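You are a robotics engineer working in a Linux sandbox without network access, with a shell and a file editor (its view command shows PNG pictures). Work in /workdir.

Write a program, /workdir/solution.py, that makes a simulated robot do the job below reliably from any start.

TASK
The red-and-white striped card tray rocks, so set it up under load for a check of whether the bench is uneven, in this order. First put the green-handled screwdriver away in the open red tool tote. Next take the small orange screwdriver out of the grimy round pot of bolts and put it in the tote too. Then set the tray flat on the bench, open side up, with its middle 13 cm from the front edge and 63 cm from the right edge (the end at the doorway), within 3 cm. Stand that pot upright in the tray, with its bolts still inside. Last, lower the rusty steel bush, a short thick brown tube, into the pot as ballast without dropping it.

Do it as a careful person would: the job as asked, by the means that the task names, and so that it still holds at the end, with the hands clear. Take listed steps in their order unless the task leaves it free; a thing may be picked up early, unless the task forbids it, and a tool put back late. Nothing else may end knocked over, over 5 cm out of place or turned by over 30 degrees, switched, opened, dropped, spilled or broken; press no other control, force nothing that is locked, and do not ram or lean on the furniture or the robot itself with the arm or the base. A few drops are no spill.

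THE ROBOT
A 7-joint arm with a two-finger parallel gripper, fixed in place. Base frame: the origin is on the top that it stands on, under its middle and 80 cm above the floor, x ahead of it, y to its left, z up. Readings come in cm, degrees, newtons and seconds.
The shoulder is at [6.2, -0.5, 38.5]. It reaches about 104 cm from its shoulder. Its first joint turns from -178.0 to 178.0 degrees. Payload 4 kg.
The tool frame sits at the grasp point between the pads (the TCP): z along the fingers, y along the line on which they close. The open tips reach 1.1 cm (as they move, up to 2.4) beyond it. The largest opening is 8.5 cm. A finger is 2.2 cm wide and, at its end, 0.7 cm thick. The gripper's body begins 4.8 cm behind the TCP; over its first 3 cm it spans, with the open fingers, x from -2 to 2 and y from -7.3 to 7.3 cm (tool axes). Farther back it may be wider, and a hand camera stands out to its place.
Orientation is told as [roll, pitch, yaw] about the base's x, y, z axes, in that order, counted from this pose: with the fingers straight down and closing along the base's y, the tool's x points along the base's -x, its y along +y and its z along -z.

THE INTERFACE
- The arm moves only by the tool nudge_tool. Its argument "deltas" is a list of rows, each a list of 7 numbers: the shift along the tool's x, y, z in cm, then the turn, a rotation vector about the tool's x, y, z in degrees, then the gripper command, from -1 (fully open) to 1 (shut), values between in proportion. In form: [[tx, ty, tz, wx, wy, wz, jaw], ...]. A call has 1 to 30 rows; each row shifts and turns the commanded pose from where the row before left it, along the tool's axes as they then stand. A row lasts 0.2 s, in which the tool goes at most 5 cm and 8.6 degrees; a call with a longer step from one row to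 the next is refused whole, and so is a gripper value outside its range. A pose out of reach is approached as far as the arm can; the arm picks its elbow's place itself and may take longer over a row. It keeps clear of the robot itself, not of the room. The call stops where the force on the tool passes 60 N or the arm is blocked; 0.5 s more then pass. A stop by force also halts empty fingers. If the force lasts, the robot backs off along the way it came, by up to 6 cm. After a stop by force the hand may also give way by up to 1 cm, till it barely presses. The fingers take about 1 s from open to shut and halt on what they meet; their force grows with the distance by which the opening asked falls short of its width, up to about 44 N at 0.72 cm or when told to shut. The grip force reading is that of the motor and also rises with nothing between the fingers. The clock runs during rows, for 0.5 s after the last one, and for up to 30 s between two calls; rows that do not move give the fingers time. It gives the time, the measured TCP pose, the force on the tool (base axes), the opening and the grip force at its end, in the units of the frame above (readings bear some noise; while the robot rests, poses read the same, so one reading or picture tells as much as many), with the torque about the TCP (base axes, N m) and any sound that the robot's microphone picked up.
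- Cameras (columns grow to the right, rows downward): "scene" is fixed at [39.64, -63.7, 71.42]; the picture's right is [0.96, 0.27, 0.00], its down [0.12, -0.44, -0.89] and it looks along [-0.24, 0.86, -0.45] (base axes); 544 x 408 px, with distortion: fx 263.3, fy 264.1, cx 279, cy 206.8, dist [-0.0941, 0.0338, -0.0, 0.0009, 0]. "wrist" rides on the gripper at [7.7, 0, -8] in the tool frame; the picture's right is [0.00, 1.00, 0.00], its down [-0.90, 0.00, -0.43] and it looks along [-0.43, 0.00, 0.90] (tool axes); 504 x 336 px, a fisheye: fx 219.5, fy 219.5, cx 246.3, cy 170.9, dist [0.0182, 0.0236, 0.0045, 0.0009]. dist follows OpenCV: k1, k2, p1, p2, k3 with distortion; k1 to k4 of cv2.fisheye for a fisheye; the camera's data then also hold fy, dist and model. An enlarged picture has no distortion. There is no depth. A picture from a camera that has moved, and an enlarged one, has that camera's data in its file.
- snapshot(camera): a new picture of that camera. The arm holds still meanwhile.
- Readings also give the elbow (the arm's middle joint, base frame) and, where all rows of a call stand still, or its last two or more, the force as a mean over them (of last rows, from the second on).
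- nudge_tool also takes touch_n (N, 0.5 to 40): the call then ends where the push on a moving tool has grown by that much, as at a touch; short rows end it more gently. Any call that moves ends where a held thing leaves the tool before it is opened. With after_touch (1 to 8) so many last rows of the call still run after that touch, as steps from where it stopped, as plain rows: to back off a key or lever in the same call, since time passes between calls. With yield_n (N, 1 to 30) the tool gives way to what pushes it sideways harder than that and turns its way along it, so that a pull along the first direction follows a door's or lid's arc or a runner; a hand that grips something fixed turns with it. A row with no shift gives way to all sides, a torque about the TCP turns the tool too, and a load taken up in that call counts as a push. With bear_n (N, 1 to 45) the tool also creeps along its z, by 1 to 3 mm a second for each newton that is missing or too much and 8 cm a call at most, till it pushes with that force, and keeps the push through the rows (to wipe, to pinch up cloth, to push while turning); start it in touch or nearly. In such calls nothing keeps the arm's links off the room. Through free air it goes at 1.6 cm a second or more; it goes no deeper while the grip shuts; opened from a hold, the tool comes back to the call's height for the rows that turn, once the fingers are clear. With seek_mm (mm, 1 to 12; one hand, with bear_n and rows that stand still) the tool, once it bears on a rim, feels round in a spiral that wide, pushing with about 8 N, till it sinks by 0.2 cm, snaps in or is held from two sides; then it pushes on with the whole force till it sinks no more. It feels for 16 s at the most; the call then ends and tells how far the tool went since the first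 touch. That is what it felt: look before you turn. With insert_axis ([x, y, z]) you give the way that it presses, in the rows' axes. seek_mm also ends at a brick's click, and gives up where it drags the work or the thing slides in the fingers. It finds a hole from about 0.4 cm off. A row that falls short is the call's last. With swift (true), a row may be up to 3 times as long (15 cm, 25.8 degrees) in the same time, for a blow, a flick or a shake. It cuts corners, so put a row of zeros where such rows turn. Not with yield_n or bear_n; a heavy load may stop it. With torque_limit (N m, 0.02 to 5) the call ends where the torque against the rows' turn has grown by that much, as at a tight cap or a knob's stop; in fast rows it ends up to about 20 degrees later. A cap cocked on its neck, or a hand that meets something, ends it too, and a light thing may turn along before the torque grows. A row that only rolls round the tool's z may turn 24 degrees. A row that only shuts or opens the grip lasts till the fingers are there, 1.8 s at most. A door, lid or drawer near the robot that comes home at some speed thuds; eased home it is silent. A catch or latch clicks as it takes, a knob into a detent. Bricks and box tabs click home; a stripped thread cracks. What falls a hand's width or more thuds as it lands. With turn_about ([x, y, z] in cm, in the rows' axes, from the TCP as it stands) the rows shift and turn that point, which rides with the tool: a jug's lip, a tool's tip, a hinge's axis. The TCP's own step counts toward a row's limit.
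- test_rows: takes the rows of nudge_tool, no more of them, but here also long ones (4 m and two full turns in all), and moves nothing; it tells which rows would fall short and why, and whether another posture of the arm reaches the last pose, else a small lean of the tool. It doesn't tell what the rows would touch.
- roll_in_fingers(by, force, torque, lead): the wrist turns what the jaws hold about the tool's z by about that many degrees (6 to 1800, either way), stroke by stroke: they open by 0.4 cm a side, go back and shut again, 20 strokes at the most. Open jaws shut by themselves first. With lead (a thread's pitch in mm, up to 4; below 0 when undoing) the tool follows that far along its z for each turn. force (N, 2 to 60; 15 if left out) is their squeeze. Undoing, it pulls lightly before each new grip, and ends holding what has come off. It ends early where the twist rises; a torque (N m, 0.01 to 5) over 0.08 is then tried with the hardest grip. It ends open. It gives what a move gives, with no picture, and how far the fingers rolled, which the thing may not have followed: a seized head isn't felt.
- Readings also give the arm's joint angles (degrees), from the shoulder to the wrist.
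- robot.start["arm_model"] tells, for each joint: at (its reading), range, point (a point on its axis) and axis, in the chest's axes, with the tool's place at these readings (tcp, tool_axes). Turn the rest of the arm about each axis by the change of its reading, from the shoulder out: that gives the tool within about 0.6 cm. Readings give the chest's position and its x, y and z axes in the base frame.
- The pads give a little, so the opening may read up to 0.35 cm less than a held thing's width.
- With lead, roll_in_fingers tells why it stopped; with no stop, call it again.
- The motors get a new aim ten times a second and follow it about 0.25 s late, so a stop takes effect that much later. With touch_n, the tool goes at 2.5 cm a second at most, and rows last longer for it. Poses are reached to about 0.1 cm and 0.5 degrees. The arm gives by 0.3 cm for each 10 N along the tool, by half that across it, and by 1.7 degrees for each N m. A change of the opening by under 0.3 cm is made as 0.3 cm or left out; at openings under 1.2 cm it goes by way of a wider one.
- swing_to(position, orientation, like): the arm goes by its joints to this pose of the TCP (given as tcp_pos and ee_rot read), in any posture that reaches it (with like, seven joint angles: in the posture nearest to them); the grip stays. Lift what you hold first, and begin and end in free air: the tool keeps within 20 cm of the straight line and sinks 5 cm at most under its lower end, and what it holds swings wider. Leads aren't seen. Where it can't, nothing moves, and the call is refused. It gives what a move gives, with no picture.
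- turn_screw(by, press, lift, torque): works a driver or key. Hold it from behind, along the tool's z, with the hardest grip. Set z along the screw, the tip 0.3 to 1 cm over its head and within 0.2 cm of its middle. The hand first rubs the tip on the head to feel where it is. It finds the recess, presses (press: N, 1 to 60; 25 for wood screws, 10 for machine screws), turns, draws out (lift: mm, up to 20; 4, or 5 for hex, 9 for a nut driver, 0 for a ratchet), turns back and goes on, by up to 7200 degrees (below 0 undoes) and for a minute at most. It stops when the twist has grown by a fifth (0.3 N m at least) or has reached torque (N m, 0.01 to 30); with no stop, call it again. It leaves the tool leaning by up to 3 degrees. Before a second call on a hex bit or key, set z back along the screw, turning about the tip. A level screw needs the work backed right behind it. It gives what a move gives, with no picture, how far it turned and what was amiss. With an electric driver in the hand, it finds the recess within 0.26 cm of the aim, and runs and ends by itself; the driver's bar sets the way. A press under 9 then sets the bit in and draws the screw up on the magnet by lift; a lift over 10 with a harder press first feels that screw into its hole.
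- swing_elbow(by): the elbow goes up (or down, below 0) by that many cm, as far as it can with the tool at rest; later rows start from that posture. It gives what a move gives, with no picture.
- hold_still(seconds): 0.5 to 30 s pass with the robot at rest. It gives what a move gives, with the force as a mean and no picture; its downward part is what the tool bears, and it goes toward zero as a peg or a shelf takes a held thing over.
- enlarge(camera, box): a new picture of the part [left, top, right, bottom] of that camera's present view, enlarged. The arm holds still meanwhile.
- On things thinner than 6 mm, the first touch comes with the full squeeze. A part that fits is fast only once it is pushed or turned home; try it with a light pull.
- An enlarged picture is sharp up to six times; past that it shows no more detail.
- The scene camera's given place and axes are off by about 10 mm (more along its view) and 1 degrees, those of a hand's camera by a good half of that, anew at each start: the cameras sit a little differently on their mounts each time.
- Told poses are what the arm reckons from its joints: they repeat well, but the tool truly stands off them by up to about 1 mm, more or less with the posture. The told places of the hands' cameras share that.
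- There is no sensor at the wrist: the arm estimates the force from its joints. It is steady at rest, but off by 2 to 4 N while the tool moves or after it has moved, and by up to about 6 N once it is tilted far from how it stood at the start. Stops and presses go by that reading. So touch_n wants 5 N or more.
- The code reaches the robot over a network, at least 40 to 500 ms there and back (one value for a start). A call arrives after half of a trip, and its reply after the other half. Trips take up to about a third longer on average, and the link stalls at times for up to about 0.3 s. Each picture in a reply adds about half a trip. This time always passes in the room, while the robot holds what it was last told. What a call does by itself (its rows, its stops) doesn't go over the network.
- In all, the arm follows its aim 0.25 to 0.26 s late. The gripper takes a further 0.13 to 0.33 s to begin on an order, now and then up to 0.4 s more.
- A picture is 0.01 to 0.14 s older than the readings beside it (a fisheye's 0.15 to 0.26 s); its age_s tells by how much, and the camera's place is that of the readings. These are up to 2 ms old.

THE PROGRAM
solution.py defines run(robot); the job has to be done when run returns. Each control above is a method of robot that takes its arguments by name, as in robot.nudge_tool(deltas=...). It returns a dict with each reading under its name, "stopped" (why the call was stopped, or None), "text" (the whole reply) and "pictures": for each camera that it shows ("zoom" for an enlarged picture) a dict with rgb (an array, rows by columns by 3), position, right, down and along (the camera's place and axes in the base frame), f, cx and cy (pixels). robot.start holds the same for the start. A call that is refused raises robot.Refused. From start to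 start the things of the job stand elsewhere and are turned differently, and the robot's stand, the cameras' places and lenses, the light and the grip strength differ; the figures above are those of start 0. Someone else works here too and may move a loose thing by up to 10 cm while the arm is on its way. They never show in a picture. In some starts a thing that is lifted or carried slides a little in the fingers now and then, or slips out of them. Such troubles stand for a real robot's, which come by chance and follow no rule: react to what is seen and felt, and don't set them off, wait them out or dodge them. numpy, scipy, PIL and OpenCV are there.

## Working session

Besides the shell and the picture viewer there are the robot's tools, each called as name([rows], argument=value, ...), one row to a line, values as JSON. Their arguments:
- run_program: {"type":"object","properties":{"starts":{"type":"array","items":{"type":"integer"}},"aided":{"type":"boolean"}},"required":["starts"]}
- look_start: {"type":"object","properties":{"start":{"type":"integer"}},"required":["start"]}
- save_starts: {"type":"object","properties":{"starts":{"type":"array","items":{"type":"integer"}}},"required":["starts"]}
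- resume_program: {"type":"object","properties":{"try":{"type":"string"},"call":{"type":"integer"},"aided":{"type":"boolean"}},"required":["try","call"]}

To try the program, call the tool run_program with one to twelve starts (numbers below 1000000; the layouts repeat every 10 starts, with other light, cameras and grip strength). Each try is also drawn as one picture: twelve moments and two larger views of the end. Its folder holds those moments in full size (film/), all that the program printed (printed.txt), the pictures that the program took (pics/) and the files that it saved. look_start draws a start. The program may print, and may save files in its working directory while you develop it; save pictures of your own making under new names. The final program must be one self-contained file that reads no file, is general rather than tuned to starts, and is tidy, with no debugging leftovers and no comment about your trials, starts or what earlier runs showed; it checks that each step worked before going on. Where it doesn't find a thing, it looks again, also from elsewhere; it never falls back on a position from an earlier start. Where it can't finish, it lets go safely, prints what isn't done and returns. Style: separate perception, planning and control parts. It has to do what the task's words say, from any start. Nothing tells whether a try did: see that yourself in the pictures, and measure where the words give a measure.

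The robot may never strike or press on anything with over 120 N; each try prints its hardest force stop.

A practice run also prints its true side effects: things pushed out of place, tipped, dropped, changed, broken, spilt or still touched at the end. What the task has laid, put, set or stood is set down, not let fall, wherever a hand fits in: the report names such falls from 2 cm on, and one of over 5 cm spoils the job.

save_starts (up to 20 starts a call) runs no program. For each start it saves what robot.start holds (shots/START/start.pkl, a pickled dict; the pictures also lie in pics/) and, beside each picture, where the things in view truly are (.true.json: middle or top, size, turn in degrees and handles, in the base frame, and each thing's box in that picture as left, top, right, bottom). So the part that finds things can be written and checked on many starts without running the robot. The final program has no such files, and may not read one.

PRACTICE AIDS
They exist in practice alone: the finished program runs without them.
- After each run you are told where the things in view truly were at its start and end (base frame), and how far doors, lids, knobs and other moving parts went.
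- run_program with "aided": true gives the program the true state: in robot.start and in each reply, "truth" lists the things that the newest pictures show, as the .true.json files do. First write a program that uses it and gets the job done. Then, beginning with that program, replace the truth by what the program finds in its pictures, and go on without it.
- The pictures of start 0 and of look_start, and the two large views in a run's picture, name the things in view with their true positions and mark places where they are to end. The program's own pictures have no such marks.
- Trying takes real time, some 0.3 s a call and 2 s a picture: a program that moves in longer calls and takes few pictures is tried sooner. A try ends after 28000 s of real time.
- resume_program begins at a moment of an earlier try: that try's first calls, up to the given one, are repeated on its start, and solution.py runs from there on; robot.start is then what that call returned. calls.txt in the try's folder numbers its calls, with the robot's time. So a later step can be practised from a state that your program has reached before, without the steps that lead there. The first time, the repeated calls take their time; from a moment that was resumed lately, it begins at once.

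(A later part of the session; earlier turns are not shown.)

View /workdir/view/a.png

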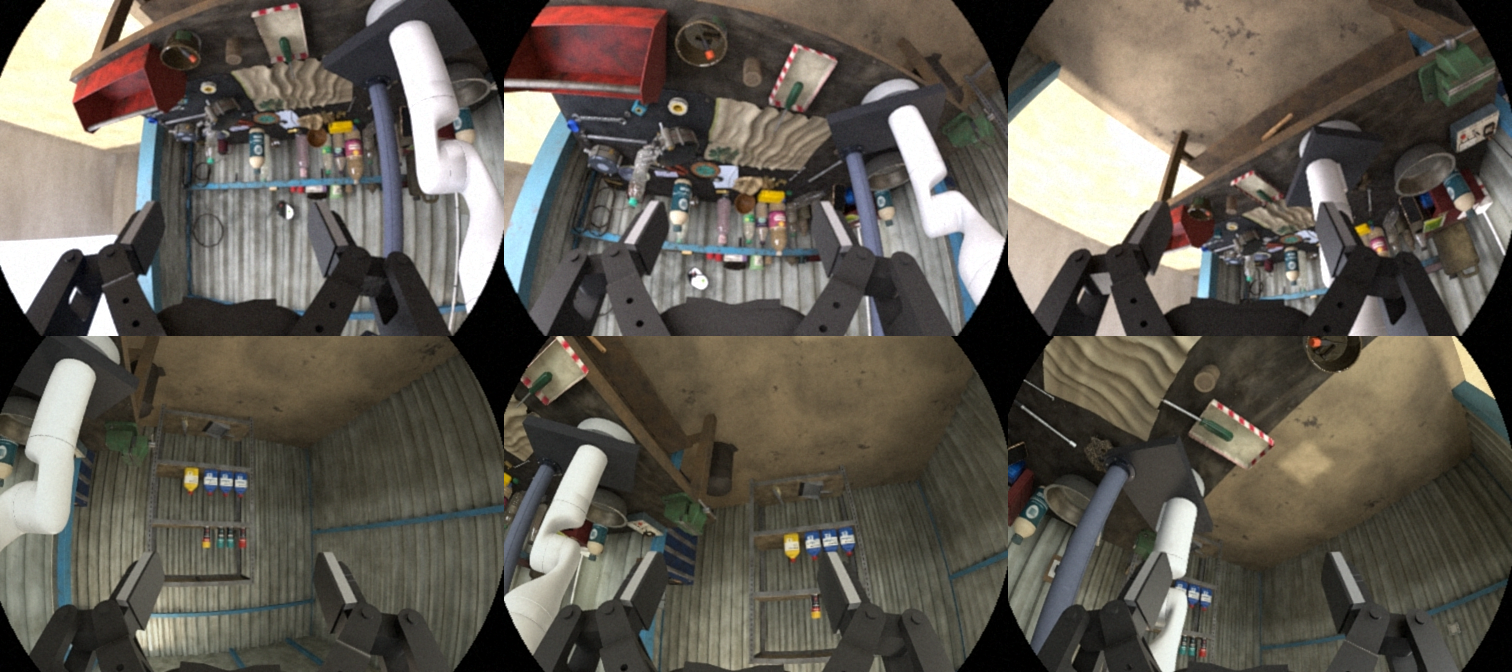

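```bash
cd /workdir; wc -l src/*.py; cat src/5_job.py
```

```text
  428 src/1_geometry.py
  523 src/2_perception.py
  345 src/3_planning.py
  103 src/4_control.py
  451 src/5_job.py
 1850 total
# =====================================================================================
# THE JOB: look, plan, act and check, step by step
# =====================================================================================

class Scout:
    """Takes the camera about and keeps what is known of the room up to date."""
    NUDGE = 13.0  # how far from its last place a thing is looked for first

    def __init__(self, arm, planner):
        self.arm, self.planner, self.world, self.camera = arm, planner, planner.world, Camera(arm)

    def travel(self, tool):
        self.arm.follow(self.planner.route(self.arm.tool, tool), Arm.BRISK)
        self.arm.right_elbow()

    def look(self, target, span, distance, slants, spin=None):
        """Views of a round patch of the bench, one at each slant."""
        views = []
        for slant in slants:
            wound = np.clip(self.planner.kinematics.spin(self.arm.tool), -90, 90) if spin is None else spin
            self.travel(self.planner.viewpoint(target, distance, slant, wound))
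            views.append(self.camera.shoot(target + ring(span, 0, 12)))
        return views

    def swing_out(self, azimuth):
        """Bring the arm, in its usual posture, high over the bench with the camera facing away from the robot."""
        tool = frame(60 * heading(azimuth) + 45 * UP, turn(heading(azimuth - 90), 25) @ fingers_down(azimuth))
        self.arm.swing(tool, self.planner.kinematics.joints(tool)[0])

    def unflip_wrist(self):
        if self.arm.wrist_is_flipped:
            azimuth = azimuth_of(self.arm.tool[:3, 3])
            self.travel(frame(55 * heading(azimuth) + 42 * UP, self.arm.tool[:3, :3]))
            self.swing_out(azimuth)

    def spot_tote(self):
        """Swing the camera about till a large red thing shows."""
        azimuths = list(wrap(azimuth_of(self.arm.tool[:3, 3]) + np.array([0, 50, -50, 100, -100])))
        for _ in range(7):
            azimuth = azimuths.pop(0) if azimuths else 0.0
            self.swing_out(azimuth)
            view = self.camera.shoot(65 * heading(azimuth) + ring(55, 0, 12))
            middle, area = red_patch(view)
            if area > 400 and abs(wrap(azimuth_of(middle) - azimuth)) < 20:
                return view, middle * (1, 1, 0)
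            if area > 100:
                azimuths.insert(0, azimuth_of(middle))
        raise Setback("the tool tote is nowhere in sight")

    def survey(self):
        """Calibrate the camera, and find the tote, the bench's edges and the things on the bench."""
        first, rough = self.spot_tote()
        along, across = heading(azimuth_of(rough)), heading(azimuth_of(rough) + 90)
        strip = self.look(50 * along, 30, 46, [-0.25 * across], 100)
        strip += self.look(44 * along, 30, 48, [0.1 * along], 0)
        strip += self.look(50 * along, 30, 46, [0.25 * across], -100)
        views = [first, *strip]
        for side in (1, -1):
            views += self.look(rough, 32, 52, [0.3 * side * across - 0.45 * along], -50 * side)
        self.camera.mount, agreeing = calibrate_mount(views)
        if agreeing < 100 or not self.note(TOTE, views, rough, 18):
            raise Setback("the tool tote can't be made out")
        bench, score = find_bench(views, self.world.poses[TOTE])
        if score < 0.42:
            raise Setback("the bench's edges can't be made out")
        self.world.set_bench(bench)
        self.camera.gains = colour_balance(strip, bench)
        for view in strip:
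            view.set_gains(self.camera.gains)
        for shape in (TRAY, POT, BUSH, GREEN, ORANGE):
            self.note(shape, strip, 48 * along, 36)

    def note(self, shape, views, centre, radius):
        """Take down a thing's pose if the views show it near a place. Tells whether they do."""
        sighting = find(shape, views, centre, radius)
        if sighting is None and shape is BUSH and POT in self.world.poses:
            sighting = find_bush_in_pot(views, self.world.poses[POT])
        if sighting is not None:
            self.world.poses[shape] = sighting.pose
        return sighting is not None

    def close_look(self, shape, pose):
        """Two views of a thing from either side of it."""
        tote = self.world.poses[TOTE]
        if shape is not TOTE and Tote.holds(tote, pose):
            side = np.sign(to_local(tote, pose[:3])[1]) * heading(tote[YAW] + 90)
            return self.look(pose[:3], 13, 34, [out * side - 0.4 * heading(tote[YAW]) for out in (0.02, 0.45)])
        slant = 0.36 * heading(self.world.bench.azimuth if shape in (POT, BUSH) else pose[YAW] + 90)
        slant *= np.sign(slant @ (self.arm.tool[:3, 3] - pose[:3])) or 1
        middle = to_base(pose, 4 * UP) if shape is GREEN else pose[:3]
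        span, distance = {TOTE: (32, 52), TRAY: (14, 28), GREEN: (14, 28)}.get(shape, (10, 28))
        return self.look(middle, span, distance, [slant, -slant])

    def inspect(self, shape):
        """Look closely for a thing at its last place, and again if it isn't quite there. Gives the views, or None."""
        for _ in range(3):
            expected = self.world.poses[shape]
            views = self.close_look(shape, expected)
            if not self.note(shape, views, expected[:3], self.NUDGE):
                return None
            if np.linalg.norm(self.world.poses[shape][:3] - expected[:3]) < 3.5:
                break
        return views

    def search(self, shape, spot):
        """Look widely for a thing round a spot, then closely. Gives the close views, or None."""
        slant = 0.3 * heading(self.world.bench.azimuth + 90)
        found = self.note(shape, self.look(spot, 24, 42, [slant, -slant]), spot, 24)
        return self.inspect(shape) if found else None

    def seek(self, shape):
        """Close views of a thing that is near its last place, or None."""
        last = self.world.poses.get(shape)
        return None if last is None else self.inspect(shape) or self.search(shape, last[:3] * (1, 1, 0))

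    def locate(self, shape):
        """Close views of a thing, wherever along the bench it is."""
        views = self.seek(shape)
        for front, right in itertools.product((12.0, 35.0), (62.0, 40.0, 84.0, 20.0)):
            views = views or self.search(shape, self.world.bench.point(right, front))
        if views is None:
            raise Setback(f"the {shape.name} can't be found")
        return views

    def refresh(self, shapes):
        """Find each of some things afresh, in the views of the one before where these show it."""
        views = None
        for shape in shapes:
            last = self.world.poses.get(shape)
            if views is None or last is None or not self.note(shape, views, last[:3], 2.0):
                views = self.locate(shape)

    def keep_track(self, views):
        """Follow the things that some views show to be gone from their places."""
        for shape in (TRAY, POT, BUSH):
            if shape in self.world.poses:
                there = assess(shape, views, frame_of(self.world.poses[shape]))
                if there.seen > 0.5 and there.edges < 0.45:
                    self.note(shape, views, there.pose[:3], self.NUDGE)

    def glance(self, shape, behind=None):
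        """Find a thing again from where the hand is, leaving out what is hidden. Tells how far it has moved."""
        pose = self.world.poses[shape]
        outline = ring(shape.reach + 3, 0, 12) if shape in (TOTE, TRAY) else 1.3 * shape.surface()
        view = self.camera.shoot(to_base(pose, outline))
        if behind is not None:
            view.hide_behind(behind)
        sighting = find_again(shape, view, pose, self.NUDGE if shape in (TOTE, TRAY) else 3.0)
        if not (sighting.score > 0.5 if shape in SCREWDRIVERS else convincing(shape, sighting)):
            raise Setback(f"the {shape.name} isn't where it was")
        self.world.poses[shape] = sighting.pose
        return np.linalg.norm(sighting.pose[:3] - pose[:3])

    def in_hand(self, shape, expected):
        """How the held thing sits in the hand."""
        tool = self.arm.tool
        view = self.camera.shoot(carried(tool @ expected, 1.2 * shape.surface()))
        sighting = find_in_hand(shape, view, tool, expected, self.arm.opening)
        return np.linalg.inv(tool) @ sighting.at if convincing(shape, sighting) else expected


class Handler:
    """Picks things up, carries them and sets them down, checking as it goes. Goals are frames of the thing."""

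    def __init__(self, scout):
        self.scout, self.arm, self.planner, self.world = scout, scout.arm, scout.planner, scout.world
        self.held = self.grasp = self.origin = self.in_hand = None
        self.way_out = []  # tool poses that lead back to free air

    @property
    def at(self):
        return self.arm.tool @ self.in_hand

    def tool_for(self, at):
        return at @ np.linalg.inv(self.in_hand)

    def thread(self, path, touch):
        """Feel the way through a tight place, and remember the way back."""
        for waypoint in path:
            self.way_out.append(self.arm.tool)
            self.arm.follow([waypoint], Arm.SLOW, touch)

    def withdraw(self):
        while self.way_out:
            self.arm.follow(self.way_out[-1:], Arm.SLOW, touch=15)
            self.way_out.pop()

    def take_hold(self, shape, grasp):
        self.grasp, self.in_hand = grasp, np.linalg.inv(grasp.tool) @ frame_of(self.world.poses[shape])
        self.scout.travel(backed_off(grasp.tool, Planner.APPROACH))
        self.arm.set_opening(grasp.opening)
        self.thread([backed_off(grasp.tool, 4.5)], touch=10)
        if self.scout.glance(shape) > 0.7:
            raise Setback(f"the {shape.name} has been moved")
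        self.origin = frame_of(self.world.poses[shape])
        self.thread([self.tool_for(self.origin)], touch=10)
        self.arm.set_opening(0.0)
        if not grasp.fits(self.arm.opening):
            self.arm.set_opening(max(grasp.opening, self.arm.opening + 1.0))
            raise Setback(f"the fingers missed the {shape.name}")
        self.held, self.way_out = shape, []

    def pick_up(self, shape, grasp):
        self.take_hold(shape, grasp)
        self.arm.follow([shifted(self.arm.tool, 1.2 * UP)], Arm.SLOW)

    def check_grip(self):
        """Make sure that the thing is still in the fingers; if not, it is to be looked for below them."""
        self.arm.settle()
        if not self.grasp.fits(self.arm.opening):
            shape, self.held = self.held, None
            self.world.poses[shape] = pose_of(resting(shape, self.at, self.at[:3, 3] * (1, 1, 0)))
            raise Setback(f"the {shape.name} slipped out of the fingers")

    def has_slid(self):
        """Check the hold, and tell whether it has changed. A screwdriver is seen end on, so its grip alone tells."""
        self.check_grip()
        if self.held in SCREWDRIVERS:
            return False
        before, self.in_hand = self.in_hand, self.scout.in_hand(self.held, self.in_hand)
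        return np.greater(separation(before, self.in_hand), (0.6, 6.0)).any()

    def carry(self, goal):
        """Bring the held thing to above a goal, planning anew whenever it has slid in the fingers."""
        room = 4.0 if self.held in SCREWDRIVERS else 1.2
        for _ in range(6):
            for rise, *leg in self.planner.carry(self.held, self.in_hand, self.arm.tool, self.tool_for(goal), room):
                self.arm.follow([rise], Arm.STEADY)
                if self.has_slid():
                    break
                for waypoint in leg:
                    self.arm.follow([waypoint], Arm.STEADY)
                    self.arm.right_elbow()
            else:
                if not self.has_slid():
                    return
        raise Setback(f"the {self.held.name} keeps sliding in the fingers")

    def glance(self, shape):
        return self.scout.glance(shape, carried(self.at, self.held.surface()))

    def lower(self, goal, creep):
        """Go down to a goal, creeping over the last of the way, till the thing rests. Tells how far short that is."""
        tool = self.tool_for(goal)
        self.way_out.append(self.arm.tool)
        if (self.arm.tool - tool)[2, 3] > creep:
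            self.arm.feel_along([shifted(tool, creep * UP)], Arm.SLOW, touch=10)
        for _ in range(2):  # a touch that comes early is tried a second time
            self.arm.feel_along([shifted(tool, -0.5 * UP)], Arm.CREEP, touch=6)
            if (self.arm.tool - tool)[2, 3] < 0.5:
                break
        self.check_grip()
        return (self.arm.tool - tool)[2, 3]

    def let_go(self, straight_back=True):
        self.world.poses[self.held], opening = pose_of(self.at), self.arm.opening + self.grasp.play
        self.held = self.grasp = None
        if straight_back:
            self.way_out = [backed_off(self.arm.tool, Planner.APPROACH)]
        self.arm.set_opening(opening)
        self.withdraw()
        self.arm.set_opening(Hand.MAX_OPENING)

    def set_down(self, goal, creep=0.8, allowed=0.8):
        """Set the thing down from above its goal, unless it meets something by more than is allowed too early."""
        self.arm.follow([self.tool_for(shifted(goal, (self.at - goal)[2, 3] * UP))], Arm.SLOW)
        if self.lower(goal, creep) > allowed:
            raise Setback(f"something is in the way of the {self.held.name}")
        self.let_go()

    def recover(self):
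        """Get the hand back into free air, open, with what it held set down where it came from."""
        if self.grasp is not None:
            self.planner.failed.append(self.grasp.tool)
        for last_resort in (False, False, True):
            with contextlib.suppress(Setback):
                if self.held is not None:
                    self.check_grip()
                if last_resort and self.held is not None:
                    self.origin = resting(self.held, self.at, self.at[:3, 3] * (1, 1, 0))
                else:
                    self.withdraw()
                    if self.held is not None:
                        self.carry(self.origin)
                if self.held is not None:
                    self.set_down(self.origin, allowed=np.inf)
                self.grasp = None
                return self.arm.set_opening(Hand.MAX_OPENING)


class Job:
    TRAY_FROM_RIGHT, TRAY_FROM_FRONT = 63.0, 13.0
    TURNS = (0, -30, 30, -60, 60, -90, 90)  # by which a round thing may be turned on its way
    STEPS = ("green screwdriver in the tote", "orange screwdriver in the tote", "tray at its place",
             "pot upright in the tray", "bush in the pot")
    MOVES, SETBACKS = 30, 6  # the most moves in all, and the most setbacks in a row

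    def __init__(self, robot):
        self.world = World()
        self.planner = Planner(Kinematics(robot.start), self.world)
        self.scout = Scout(Arm(robot), self.planner)
        self.hand = Handler(self.scout)
        self.done = 0  # how many of the steps have been seen to be done
        self.laid_in_tote = set()

    # ---- what is to be so

    @property
    def target(self):
        return self.world.bench.point(self.TRAY_FROM_RIGHT, self.TRAY_FROM_FRONT)

    def is_put_away(self, shape):
        """Look for a screwdriver. One that was felt to reach the tote's floor may be hidden under the bar."""
        views = self.scout.seek(shape) if shape in self.laid_in_tote else self.scout.locate(shape)
        if views is None:
            return True
        self.scout.keep_track(views)
        return self.world.inside(shape, TOTE)

    def tray_is_set(self):
        return np.linalg.norm(self.world.poses[TRAY][:3] - self.target) < 2.2

    def pot_is_seated(self):
        pot = self.world.poses[POT]
        return self.world.inside(POT, TRAY) and pot[Z] < Tray.FLOOR + 0.5 and tilt_of(pot) < 4.0

    # ---- the moves

    def put_away(self, shape):
        hand = self.hand
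        self.laid_in_tote.discard(shape)
        hand.grasp = grasp = self.planner.grasp(shape)[0]
        in_hand = np.linalg.inv(grasp.tool) @ frame_of(self.world.poses[shape])
        path = self.planner.tote_entry(shape, in_hand, grasp.width + grasp.play, grasp.tool)
        hand.pick_up(shape, grasp)
        hand.carry(path[1] @ in_hand)
        for _ in range(3):
            if hand.glance(TOTE) < 0.5:
                break
            path = self.planner.tote_entry(shape, in_hand, grasp.width + grasp.play, path[0])
            hand.carry(path[1] @ in_hand)
        hand.way_out = [path[0]]
        hand.thread([*path[1:-1], between(path[-2], path[-1], [0.8])[0]], touch=12)
        if hand.lower(path[-1] @ in_hand, np.inf) > 2.0:
            raise Setback(f"the {shape.name} didn't reach the tote's floor")
        self.laid_in_tote.add(shape)
        hand.let_go(straight_back=False)

    def move(self, shape, spots, turns):
        grasp, goal = self.planner.transfer(shape, spots, turns)
        self.hand.pick_up(shape, grasp)
        self.hand.carry(goal)
        self.hand.set_down(goal)

    def park(self, shape, tray_goal):
        """Set a thing aside that is in the tray's way."""
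        self.move(shape, self.planner.parking_spots(shape, tray_goal), self.TURNS)

    def set_tray(self):
        goal, in_the_way = self.planner.tray_goal(self.target)
        if in_the_way:
            self.park(in_the_way[0], goal)
        elif self.world.inside(POT, TRAY) or self.world.inside(BUSH, TRAY):
            self.slide_tray(frame_of(goal))
        else:
            self.move(TRAY, [goal[:3]], [goal[YAW] - self.world.poses[TRAY][YAW]])

    def slide_tray(self, goal):
        """A tray with a load in it is too heavy to lift by a wall, so it is drawn along the bench."""
        hand, load = self.hand, [shape for shape in (POT, BUSH) if self.world.inside(shape, TRAY)]
        hand.take_hold(TRAY, self.planner.grasp(TRAY)[0])
        hand.arm.feel_along([shifted(hand.tool_for(goal), 0.1 * UP)], Arm.SLOW, touch=30)
        for shape in load:
            self.world.poses[shape] = pose_of(hand.at @ np.linalg.inv(hand.origin) @ frame_of(self.world.poses[shape]))
        hand.let_go()

    def stand_pot(self):
        hand = self.hand
        if self.world.inside(BUSH, TRAY) and not self.world.inside(BUSH, POT):
            return self.park(BUSH, self.world.poses[TRAY])
        grasp, goal = self.planner.transfer(POT, [self.world.poses[TRAY][:3] + Tray.FLOOR * UP], self.TURNS)
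        hand.pick_up(POT, grasp)
        hand.carry(goal)
        if hand.glance(TRAY) > 2.0 or not self.tray_is_set():
            raise Setback("the card tray has been moved")
        goal[:2, 3] = self.world.poses[TRAY][:2]
        *entry, seated = self.planner.tray_entry(goal, hand.arm.tool)
        hand.thread([hand.tool_for(at) for at in entry], touch=10)
        if hand.lower(seated, np.inf) > 0.7:
            raise Setback("the pot didn't reach the tray's floor")
        hand.let_go()

    def lower_bush(self):
        hand = self.hand
        views = self.scout.locate(POT)
        pot = self.world.poses[POT]
        grasp, goal = self.planner.transfer(BUSH, self.planner.bush_spots(find_bolts(views, pot)), self.TURNS)
        hand.pick_up(BUSH, grasp)
        hand.carry(self.planner.pot_entry(goal)[0])
        if hand.glance(POT) > 1.0:
            raise Setback("the pot has been moved")
        goal[:2, 3] += (self.world.poses[POT] - pot)[:2]
        hand.thread([hand.tool_for(at) for at in self.planner.pot_entry(goal)], touch=10)
        hand.lower(goal, np.inf)
        hand.let_go()

    # ---- the order of things

    def next_move(self, look_for_tote):
        """Look at what matters now, and give the move that comes next; None when all is done."""
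        if self.world.bench is None:
            return self.scout.survey
        with contextlib.suppress(Setback):
            self.scout.unflip_wrist()
        for shape in SCREWDRIVERS[self.done:]:
            if look_for_tote:
                self.scout.locate(TOTE)
            if not self.is_put_away(shape):
                return functools.partial(self.put_away, shape)
            self.done, look_for_tote = self.done + 1, False
        self.done = len(SCREWDRIVERS)
        self.scout.refresh((TRAY, POT, BUSH))
        for is_done, move in ((self.tray_is_set(), self.set_tray), (self.pot_is_seated(), self.stand_pot),
                              (self.world.inside(BUSH, POT), self.lower_bush)):
            if not is_done:
                return move
            self.done += 1
        return None

    def do(self):
        """Work till all steps are done or there is no way on. Gives the steps that are left."""
        setbacks = 0
        for _ in range(self.MOVES):
            try:
                move = self.next_move(look_for_tote=setbacks > 0)
                if move is None:
                    break
                move()
                setbacks = 0
            except Setback as setback:
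                print(f"Setback: {setback}")
                self.hand.recover()
                setbacks += 1
                if setbacks == self.SETBACKS:
                    break
        return self.STEPS[self.done:]


def run(robot):
    left = Job(robot).do()
    print("Not done: " + "; ".join(left) if left else "The job is done.")
```

```bash
cd /workdir; cat src/4_control.py
```

```text
# =====================================================================================
# CONTROL: the only part that talks to the robot
# =====================================================================================

class Arm:
    LEVEL = np.diag([-1.0, 1.0, -1.0])  # the tool's axes at a told orientation of zero
    BRISK, STEADY, SLOW, CREEP = 4.5, 2.2, 0.5, 0.15  # paces, in cm for each row

    def __init__(self, robot):
        self.robot, self.reply, self.jaw = robot, robot.start, -1.0

    @property
    def tool(self):
        axes = Rotation.from_euler("xyz", self.reply["ee_rot"], degrees=True).as_matrix() @ self.LEVEL
        return frame(np.array(self.reply["tcp_pos"], float), axes)

    @property
    def opening(self):
        return max(float(self.reply["gripper_width"]), 0.0)

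    @property
    def wrist_is_flipped(self):
        return abs(self.reply["joint angles"][4]) > 110

    def call(self, control, **arguments):
        try:
            return getattr(self.robot, control)(**arguments)
        except self.robot.Refused as refusal:
            raise Setback(f"{control} was refused ({refusal})") from refusal

    def rows(self, path, pace):
        """Rows that follow a path; at the faster paces they ease out of each waypoint and into the next."""
        frames, eased = [self.tool], pace > self.SLOW
        for waypoint in path:
            distance, angle = separation(frames[-1], waypoint)
            steps = max(distance / pace, angle / min(8.0, 4.5 * pace))
            if steps > 0.01:
                fractions = np.linspace(0, 1, 1 + int(np.ceil(steps * (1.5 if eased else 1.0))))[1:]
                frames.extend(between(frames[-1], waypoint, fractions ** 2 * (3 - 2 * fractions) if eased else fractions))
        steps = [np.linalg.inv(a) @ b for a, b in zip(frames, frames[1:])]
        return [[*map(float, step[:3, 3]), *map(float, Rotation.from_matrix(step[:3, :3]).as_rotvec(degrees=True)), self.jaw]
                for step in steps]

    def feel_along(self, path, pace, touch=None):
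        """Follow a path till it ends or the robot stops; tells whether it was followed to its end."""
        rows, options = self.rows(path, pace), {"touch_n": touch} if touch else {}
        for first in range(0, len(rows), 30):
            self.reply = self.call("nudge_tool", deltas=rows[first:first + 30], **options)
            if self.reply["stopped"]:
                return False
        distance, angle = separation(self.tool, path[-1])
        return distance < 0.6 and angle < 3.0

    def follow(self, path, pace, touch=None):
        if not self.feel_along(path, pace, touch):
            raise Setback(f"the arm stopped on its way ({self.reply['stopped'] or 'out of reach'})")

    def swing(self, tool, joints):
        """Go by the joints, in free air, to a pose in the posture nearest to the given one."""
        told = Rotation.from_matrix(tool[:3, :3] @ self.LEVEL).as_euler("xyz", degrees=True)
        self.reply = self.call("swing_to", position=tool[:3, 3].tolist(), orientation=told.tolist(), like=joints.tolist())

    def right_elbow(self):
        """Bring the elbow back up where it has drifted to a side; that is defined once the upper arm leans."""
        lean, drift = self.reply["joint angles"][1:3]
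        if lean > 15 and 22 < abs(drift) < 90:
            with contextlib.suppress(Setback):
                self.reply = self.call("swing_elbow", by=25.0)

    def set_opening(self, opening):
        self.jaw = float(np.clip(1 - 2 * opening / Hand.MAX_OPENING, -1, 1))
        self.reply = self.call("nudge_tool", deltas=[[0.0] * 6 + [self.jaw]] * 2)

    def settle(self):
        self.reply = self.call("hold_still", seconds=0.5)


class Camera:
    """The hand's camera."""

    def __init__(self, arm):
        self.arm, self.mount, self.gains = arm, np.zeros(6), np.ones(3)
        lens = arm.reply["pictures"]["wrist"]
        self.focal, self.centre, self.size = lens["f"], np.array([lens["cx"], lens["cy"]]), np.array(lens["rgb"].shape[1::-1])
        told = frame(np.array(lens["position"]), np.column_stack([lens["right"], lens["down"], lens["along"]]))
        self.on_tool = np.linalg.inv(arm.tool) @ told

    def box_round(self, points):
        """The square of the fisheye picture that holds these points, as far as they are in it."""
        local = carried(np.linalg.inv(self.arm.tool @ self.on_tool), points)
        off_axis = np.arctan2(np.hypot(local[:, 0], local[:, 1]), local[:, 2])
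        pixels = np.clip(self.centre + self.focal * np.minimum(off_axis, 0.9)[:, None] * unit(local[:, :2]), 0, self.size)
        half = np.clip(np.ptp(pixels, axis=0).max() / 2 + 6, 42, self.size.min() / 2)
        middle = np.clip((pixels.min(axis=0) + pixels.max(axis=0)) / 2, half, self.size - half)
        return [int(v) for v in (*(middle - half), *(middle + half))]

    def shoot(self, points):
        """A view of some points from where the hand is."""
        self.arm.settle()
        picture = self.arm.call("enlarge", camera="wrist", box=self.box_round(points))["pictures"]["zoom"]
        return View(picture, self.arm.tool, self.arm.opening, self.mount, self.gains)
```

```bash
cd /workdir; cat src/3_planning.py
```

```text
# =====================================================================================
# PLANNING: poses in, tool poses and paths out
# =====================================================================================

class Setback(Exception):
    """Something went wrong that a fresh look and another attempt may mend."""


@dataclass
class Grasp:
    tool: np.ndarray
    width: float  # of what comes between the pads
    opening: float  # on the way in
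    cost: float

    @property
    def play(self):
        """By how much the fingers open to let go."""
        return 1.5 if self.width < 1.0 else 1.0

    def fits(self, opening):
        """Whether fingers that have shut to this opening hold what they were meant to."""
        return 0.4 * self.width < opening < self.width + 0.7


def rod_grasps(pose, width, slants):
    """Grasps across a round thing that lies or leans, with the fingers slanted towards its tip."""
    way = axes_of(pose)[:, 2]
    down = unit(way * way[2] - UP)
    for slant, roll, bite in itertools.product(slants, (0, -12, 12, -25, 25), (1.2, 1.0, 0.8, 0.6, 0.4, 0.2)):
        below = turn(way, roll) @ down
        axes = turn(np.cross(below, way), slant) @ np.column_stack([-way, np.cross(way, below), below])
        cost = abs(slant - slants[0]) / 8 + abs(roll) / 12 + 2 * (1.2 - bite)
        yield Grasp(backed_off(frame(pose[:3], axes), Hand.tip(width) - bite), width, width + 1.8, cost)


def wall_grasps(pose, point, outward, cost):
    """Both ways to pinch an upright wall, with the fingertips at a point in the thing's own frame."""
    for side in (-90, 90):
        tips = frame_of(pose) @ frame(point, fingers_down(outward + side))
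        yield Grasp(backed_off(tips, Hand.tip(0.0)), 0.3, 2.4, cost)


def tray_grasps(pose):
    for outward, along in itertools.product((0, 90, 180, 270), (0.0, -2.5, 2.5)):
        point = heading(outward) * np.r_[Tray.FOOT, 0] + along * heading(outward + 90) + 0.75 * UP
        yield from wall_grasps(pose, point, outward, abs(along) / 2 + (3.0 if outward % 180 == 0 else 0.0))


def pot_grasps(pose):
    for outward in np.arange(0.0, 360.0, 15.0):
        yield from wall_grasps(pose, Pot.RADIUS * heading(outward) + (Pot.HEIGHT - 3.0) * UP, outward, 0.0)


def bush_grasps(pose):
    width = 2 * BUSH.radius
    if tilt_of(pose) > 45:
        for end in (pose, pose + 180 * np.eye(6)[YAW]):
            yield from rod_grasps(end, width, (0,))
        return
    for side, (height, cost) in itertools.product(np.arange(0.0, 360.0, 15.0), ((0.5, 0.0), (1.7, 4.0))):
        tips = frame_of(pose) @ frame(height * UP, fingers_down(side))
        yield Grasp(backed_off(tips, Hand.tip(width)), width, width + 2.2, cost)


def grasps_of(shape, pose):
    if shape in SCREWDRIVERS:
        return list(rod_grasps(pose, 2 * shape.radius, (32, 26, 20, 14)))
    return list({TRAY: tray_grasps, POT: pot_grasps, BUSH: bush_grasps}[shape](pose))


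def resting(shape, at, spot):
    """A thing's frame, turned as little as can be, when it rests level on a spot."""
    level = UP if at[2, 2] > 0.7 else unit(at[:3, 2] * (1, 1, 0))
    at = frame(spot, aligning(at[:3, 2], level) @ at[:3, :3])
    return shifted(at, (spot[2] - carried(at, shape.surface())[:, 2].min()) * UP)


class World:
    """What is known of the room."""

    def __init__(self):
        self.bench = None
        self.poses = {STAND: np.zeros(6)}

    def set_bench(self, bench):
        self.bench = bench
        self.poses[FLAT_CLUTTER] = self.poses[TALL_CLUTTER] = np.r_[bench.corner, bench.azimuth, 0, 0]

    def inside(self, thing, holder):
        return thing in self.poses and holder in self.poses and holder.holds(self.poses[holder], self.poses[thing])

    def gap(self, frames, points, ignore=()):
        """For each frame, how near the points that ride with it come to anything on the bench."""
        points = carried(frames, points)
        gaps = np.full(points.shape[:-2], 10.0)
        for shape, pose in self.poses.items():
            if shape not in ignore:
                gaps = np.minimum(gaps, shape.distance(to_local(pose, points)).min(axis=-1))
        return gaps


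class Planner:
    APPROACH = 9.0  # a grasp is approached along the fingers from this far

    # Tool poses, in the tote's frame, that thread the hand in between a wall and the carrying bar.
    TOTE_ENTRY = np.array([(-5.0, -8.6, 17.5, -142, 19, -156), (-6.5, -7.4, 14.7, -145, 21, -168),
                           (-8.5, -5.0, 11.8, -114, 38, -160), (-5.0, -4.6, 3.9, -105, 21, -155)])

    def __init__(self, kinematics, world):
        self.kinematics, self.world = kinematics, world
        self.failed = []  # tool poses of grasps that came to nothing

    # ---- the empty hand

    def route(self, start, goal):
        """Waypoints that take the empty hand to a pose, over whatever is in the way."""
        middle = between(start, goal, [0.5])[0]
        spins = self.kinematics.spin(np.array([start, middle, goal]))
        if abs(wrap(spins[1] - spins[::2].mean())) > 90:
            middle[:3, :3] = middle[:3, :3] @ turn(UP, 180)  # the short way round would cross the wrist's stop
        for height in (0, 18, 24, 30, 36):
            path = [start] + [shifted(f, max(height - f[2, 3], 0) * UP) for f in (start, middle, goal)] + [goal]
            if self.world.gap(sampled(path[1:-1], 10)[1:-1], Hand.points(Hand.MAX_OPENING)).min() > 2.0:
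                break
        return path[1:]

    def viewpoint(self, target, distance, slant, spin):
        """A tool pose, with the wrist wound up by about spin, at which the camera looks down on a target.

        slant is the camera's offset from the target for each unit of height; it gives way to the arm's reach.
        """
        tools, costs = [], []
        for inward in np.arange(-0.96, 1.3, 0.12):
            sight = -unit(UP + slant - inward * heading(azimuth_of(target)))
            axes = np.array([aligning(down @ Hand.SIGHT, sight) @ down for down in map(fingers_down, range(0, 360, 10))])
            for farther in (0, 5, 10):
                tools.extend(frame(target - (distance + farther) * sight - axes @ Hand.CAMERA, axes))
                costs.extend([500 * abs(inward) + 15 * farther] * len(axes))
        tools = np.array(tools)
        costs = np.array(costs) + np.abs(self.kinematics.spin(tools) - spin)
        costs += 25 * np.maximum(20 - self.kinematics.joints(tools)[0][:, 5], 0)  # a straight wrist tends to flip
        order = np.argsort(costs)
        for tool in tools[order[self.kinematics.comfort(tools)[order] > 5]]:
            if self.world.gap(tool, Hand.points(Hand.MAX_OPENING)) > 3.0:
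                return tool
        raise Setback("there is no place to look from")

    def strain(self, tool, opening, ignore=()):
        """A cost for having the hand come to a pose along its fingers; infinite where it can't."""
        line = between(tool, backed_off(tool, self.APPROACH), [0.0, 0.15, 0.3, 0.6, 1.0])
        comfort = self.kinematics.comfort(line).min()
        if comfort < -15 or carried(tool, Hand.points(opening))[:, 2].min() < 0.15:
            return np.inf
        gap = self.world.gap(line, Hand.points(opening), ignore).min()
        return np.inf if gap < 0.25 else 2 * max(1.5 - gap, 0) + max(10 - comfort, 0) / 5

    def grasp(self, shape, onward=lambda grasp: (0.0, None)):
        """The best grasp of a thing, and what goes with it: onward gives a further cost and its plan."""
        pose, best = self.world.poses[shape], (np.inf, None, None)
        ignore = (FLAT_CLUTTER,) if self.world.bench.measure(pose[:3])[1] > 22 else ()
        for grasp in sorted(grasps_of(shape, pose), key=lambda g: g.cost):
            cost = grasp.cost + self.strain(grasp.tool, grasp.opening, ignore) if grasp.cost < best[0] else np.inf
            if cost < best[0]:
                cost += sum(2.0 for tool in self.failed if np.less(separation(tool, grasp.tool), (1.5, 8.0)).all())
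                further, plan = onward(grasp)
                best = min(best, (cost + further, grasp, plan), key=lambda option: option[0])
        if best[1] is None:
            raise Setback(f"there is no room to grasp the {shape.name}")
        return best[1:]

    # ---- moving a thing across the bench

    def transfer(self, shape, spots, turns):
        """A grasp, and the frame in which the thing is to rest: on the first spot that will do, turned by one of the turns."""
        for spot in spots:
            with contextlib.suppress(Setback):
                return self.transfer_to(shape, spot, turns)
        raise Setback(f"there is no room to move the {shape.name}")

    def transfer_to(self, shape, spot, turns):
        start = frame_of(self.world.poses[shape])
        goals = [resting(shape, frame(spot, turn(UP, angle) @ start[:3, :3]), spot) for angle in turns]

        def onward(grasp):
            best = (np.inf, None)
            for angle, goal in zip(turns, goals):
                tool, cost = goal @ np.linalg.inv(start) @ grasp.tool, abs(angle) / 30
                if cost < best[0] and abs(self.kinematics.spin(tool) - self.kinematics.spin(grasp.tool)) < 180:
                    cost += self.strain(tool, grasp.width + grasp.play, (shape,))
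                    best = min(best, (cost, goal), key=lambda option: option[0])
            return best
        return self.grasp(shape, onward)

    def carry(self, shape, in_hand, start, goal, room):
        """Level legs that keep a held thing low, with so much room under it, and end above the goal."""
        distance, angle = separation(start, goal)
        line = between(start, goal, np.linspace(0, 1, 2 + int(distance + angle / 8)))
        load, hand = carried(in_hand, shape.surface()), Hand.points(3.0)
        undersides = carried(line, load)[..., 2].min(axis=1)
        height, needed, ignore = max(room, undersides[0]), [], (shape, STAND)
        for tool, underside in zip(line, undersides):
            while height < 30:
                lifted = shifted(tool, (height - underside) * UP)
                if (self.world.gap(shifted(lifted, (0.3 - room) * UP), load, ignore) > 0.3
                        and self.world.gap(lifted, hand, ignore) > 0.25):
                    break
                height += 0.3
            needed.append(height)
        legs, first = [], 0
        while first < len(line) - 1:
            height = max(needed[first:first + (4 if first == 0 else 12)])
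            last = len(line) - 1 if height == needed[-1] else np.searchsorted(needed, height, "right") - 3
            legs.append([shifted(line[i], (height - undersides[i]) * UP) for i in (first, (first + last) // 2, last)])
            first = last
        return legs

    def tray_entry(self, seated, tool):
        """The pot only just fits: frames that dip one edge into the tray, draw it to the wall and level it there."""
        side = heading(self.world.poses[TRAY][YAW] + 90)
        side *= 1 if side @ (seated - tool)[:3, 3] > 0 else -1  # away from the hand, the way that the pot sags
        pivot = np.r_[seated[:2, 3], Tray.HEIGHT] + POT.radius * side
        lean, level = turn(np.cross(UP, side), 10), shifted(seated, 0.8 * UP)
        dipped = frame(pivot - lean @ pivot, lean) @ level
        return [shifted(dipped, 2.0 * UP - 1.2 * side), shifted(dipped, -1.2 * side),
                *(shifted(at, 0.7 * side) for at in (dipped, level, seated))]

    def bush_spots(self, bolts):
        """Spots for the bush's foot, the best first.

        On the round shanks the bush would tip and roll the bolts over. So it is stood on their heads, backed by
        the wall, where that is firm; failing that, it goes where the least of the bolts is under it.
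        """
        pot = self.world.poses[POT]
        bodies = np.reshape([to_base(bolt, BOLT.surface()) for bolt in bolts], (-1, 3))
        heads = np.reshape([to_base(bolt, BOLT_HEAD) for bolt in bolts], (-1, 3))

        def firmness(spot):
            """How far off the bush may be till it tips inwards or misses a head, times the heads under it."""
            offsets = (heads - spot) * (1, 1, 0)
            reach = offsets @ heading(azimuth_of(pot[:3] - spot) + np.arange(-75, 76, 5)).T
            covered = BUSH.radius + 0.25 - np.linalg.norm(offsets, axis=1, keepdims=True)
            return np.minimum(reach, covered).max(axis=0, initial=0.0).min() * (covered > 0).sum()

        def crowding(spot):
            return np.maximum(BUSH.radius + 0.5 - np.linalg.norm((bodies - spot)[:, :2], axis=1), 0).sum()

        on_heads = max(to_base(pot, ring(Pot.BORE - BUSH.radius, Pot.FLOOR + BOLT_HEIGHT, 180)), key=firmness)
        on_floor = sorted(to_base(pot, np.vstack([ring(r, Pot.FLOOR, 12) for r in (1.4, 1.0)])), key=crowding)
        return [on_heads, *on_floor] if firmness(on_heads) > 0.4 else on_floor

    def pot_entry(self, goal):
        """Frames that take the bush down into the pot clear of the wall, then sideways to just above its goal."""
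        pot = self.world.poses[POT]
        above = shifted(goal, (pot[Z] + Pot.FLOOR + BOLT_HEIGHT + 0.7 + BUSH.sections[0][1] - goal[2, 3]) * UP)
        clear = shifted(above, 0.7 * heading(azimuth_of(pot[:3] - goal[:3, 3])))
        return [shifted(clear, (Pot.HEIGHT - BOLT_HEIGHT) * UP), clear, above]

    def tray_goal(self, target):
        """Where near the target the tray has the most room, and the things that are in its way there."""
        start, square = self.world.poses[TRAY], self.world.bench.azimuth + 90
        square = start[YAW] + wrap(square - start[YAW], 180)
        movable = [shape for shape in (BUSH, POT) if not self.world.inside(shape, TRAY)]

        def in_the_way(goal):
            sweep = [pose_of(f) for f in between(frame_of(start), frame_of(goal), np.linspace(0, 1, 12))]
            gaps = {s: [Tray.outside(to_local(p, to_base(self.world.poses[s], s.surface()))).min() for p in sweep]
                    for s in movable}
            return [s for s, gap in gaps.items() if min(gap) < min(1.0, gap[0] - 0.1) or gap[-1] < 1.4]

        offsets = [np.zeros(3)] + [r * heading(a) for r in (0.4, 0.8) for a in range(0, 360, 45)]
        goals = [np.r_[target + offset, square, 0, 0] for offset in offsets]
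        return min(((goal, in_the_way(goal)) for goal in goals), key=lambda g: (POT in g[1], BUSH in g[1]))

    def parking_spots(self, shape, tray_goal):
        """Free spots on the front strip that the tray and the pot won't pass over, the nearest first."""
        world, radius = self.world, shape.radius if tilt_of(self.world.poses[shape]) < 45 else shape.reach
        from_right, from_front = np.meshgrid(np.arange(5.0, 100.0), np.arange(radius + 2.5, 23.0 - radius))
        spots = world.bench.point(from_right.ravel(), from_front.ravel())
        gaps = world.gap(frame(spots, np.eye(3)), np.outer([1.0, 2.0, 5.0], UP), (shape, FLAT_CLUTTER))
        for tray in between(frame_of(world.poses[TRAY]), frame_of(tray_goal), np.linspace(0, 1, 12)):
            gaps = np.minimum(gaps, Tray.outside(to_local(pose_of(tray), spots)))
        if shape is BUSH and POT in world.poses:
            way = np.linspace(world.poses[POT][:3], tray_goal[:3], 12)
            gaps = np.minimum(gaps, np.linalg.norm(spots[:, None] - way, axis=2).min(axis=1) - Pot.RADIUS)
        gaps -= radius
        costs = np.linalg.norm(spots - world.poses[shape][:3], axis=1) + 8 * np.maximum(3.5 - gaps, 0)
        return peaks(spots[gaps > 1.5], -costs[gaps > 1.5], 5, 3.0)

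    # ---- the way into the tote

    def tote_path(self, shape, in_hand, opening, waypoints):
        """Bend a way into the tote till hand and screwdriver have room. Gives its cost, the room and the path."""
        tote = frame_of(self.world.poses[TOTE])
        inside = World()
        inside.poses = {s: p for s, p in self.world.poses.items() if s in (TOTE, GREEN, ORANGE) and s is not shape}
        hand, load = Hand.points(opening), carried(in_hand, shape.surface())
        hand, load = thinned(hand[hand[:, 2] > -20], 0.9), thinned(load, 0.7)
        ends = carried(in_hand, np.outer([shape.sections[0][0], shape.sections[-1][1]], UP))

        def path_of(changes):
            changes = changes.reshape(-1, 6)
            path = tote @ waypoints @ frame(changes[:, :3], Rotation.from_rotvec(changes[:, 3:] / 10).as_matrix())
            return [shifted(path[0], 10 * UP), *path]

        def shortfall(tools, points, margin):
            points = carried(tools, points)
            gaps = np.min([s.distance(to_local(p, points)) for s, p in inside.poses.items()], axis=0)
            return np.sqrt((np.maximum(margin - gaps, 0) ** 4).sum(axis=1) + 1e-9)

        def residuals(changes):
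            tools = sampled(path_of(changes), 6)
            hand_low, load_low = (carried(tools, points)[..., 2].min(axis=1) - Tote.FLOOR for points in (hand, load))
            across = to_local(self.world.poses[TOTE], tools[:, :3, 3])[:, 1]
            drops = carried(tools[-1], ends)[:, 2] - Tote.FLOOR - (shape.radius, shape.sections[-1][2])
            return np.concatenate([
                shortfall(tools, hand, 1.3), shortfall(tools, load, 0.9), 5 * np.maximum(0.3 - hand_low, 0),
                5 * np.maximum(-load_low, 0), [5 * load_low[-1]], np.maximum(drops - 1.2, 0),
                np.maximum(np.abs(across) - Tote.WIDE + 1.0, 0), np.maximum(-self.kinematics.comfort(tools), 0) / 5,
                0.03 * changes])

        fit = least_squares(residuals, np.zeros(6 * len(waypoints)), max_nfev=25, ftol=0.01)
        path = path_of(fit.x)
        return fit.cost, inside.gap(sampled(path, 12), Hand.points(opening)).min(), path

    def tote_entry(self, shape, in_hand, opening, start):
        """The way into the tote, by the side that the screwdriver is turned to if there is room."""
        tote, options = frame_of(self.world.poses[TOTE]), []
        for side, along in itertools.product((1, -1), (0.0, -3.0, -6.0, 3.0)):
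            poses = self.TOTE_ENTRY * (1, side, 1, side, 1, side) + along * np.eye(6)[X]
            waypoints = frame(poses[:, :3], axes_of(poses))
            rod = carried(in_hand, shape.surface())
            crowding = max(2.5 - self.world.gap(tote @ waypoints[-1], rod, (TOTE, shape)), 0)
            options.append((separation(start, tote @ waypoints[0])[1] / 30 + abs(along) / 10 + crowding, waypoints))
        plans = []
        for _, waypoints in sorted(options, key=lambda option: option[0]):
            plans.append(self.tote_path(shape, in_hand, opening, waypoints))
            if plans[-1][0] < 1.0:
                break
        plans = [plan for plan in plans if plan[0] < 6.0 and plan[1] > 0.45]
        if not plans:
            raise Setback(f"the {shape.name} won't go into the tote as it is held")
        return min(plans, key=lambda plan: plan[0])[2]
```

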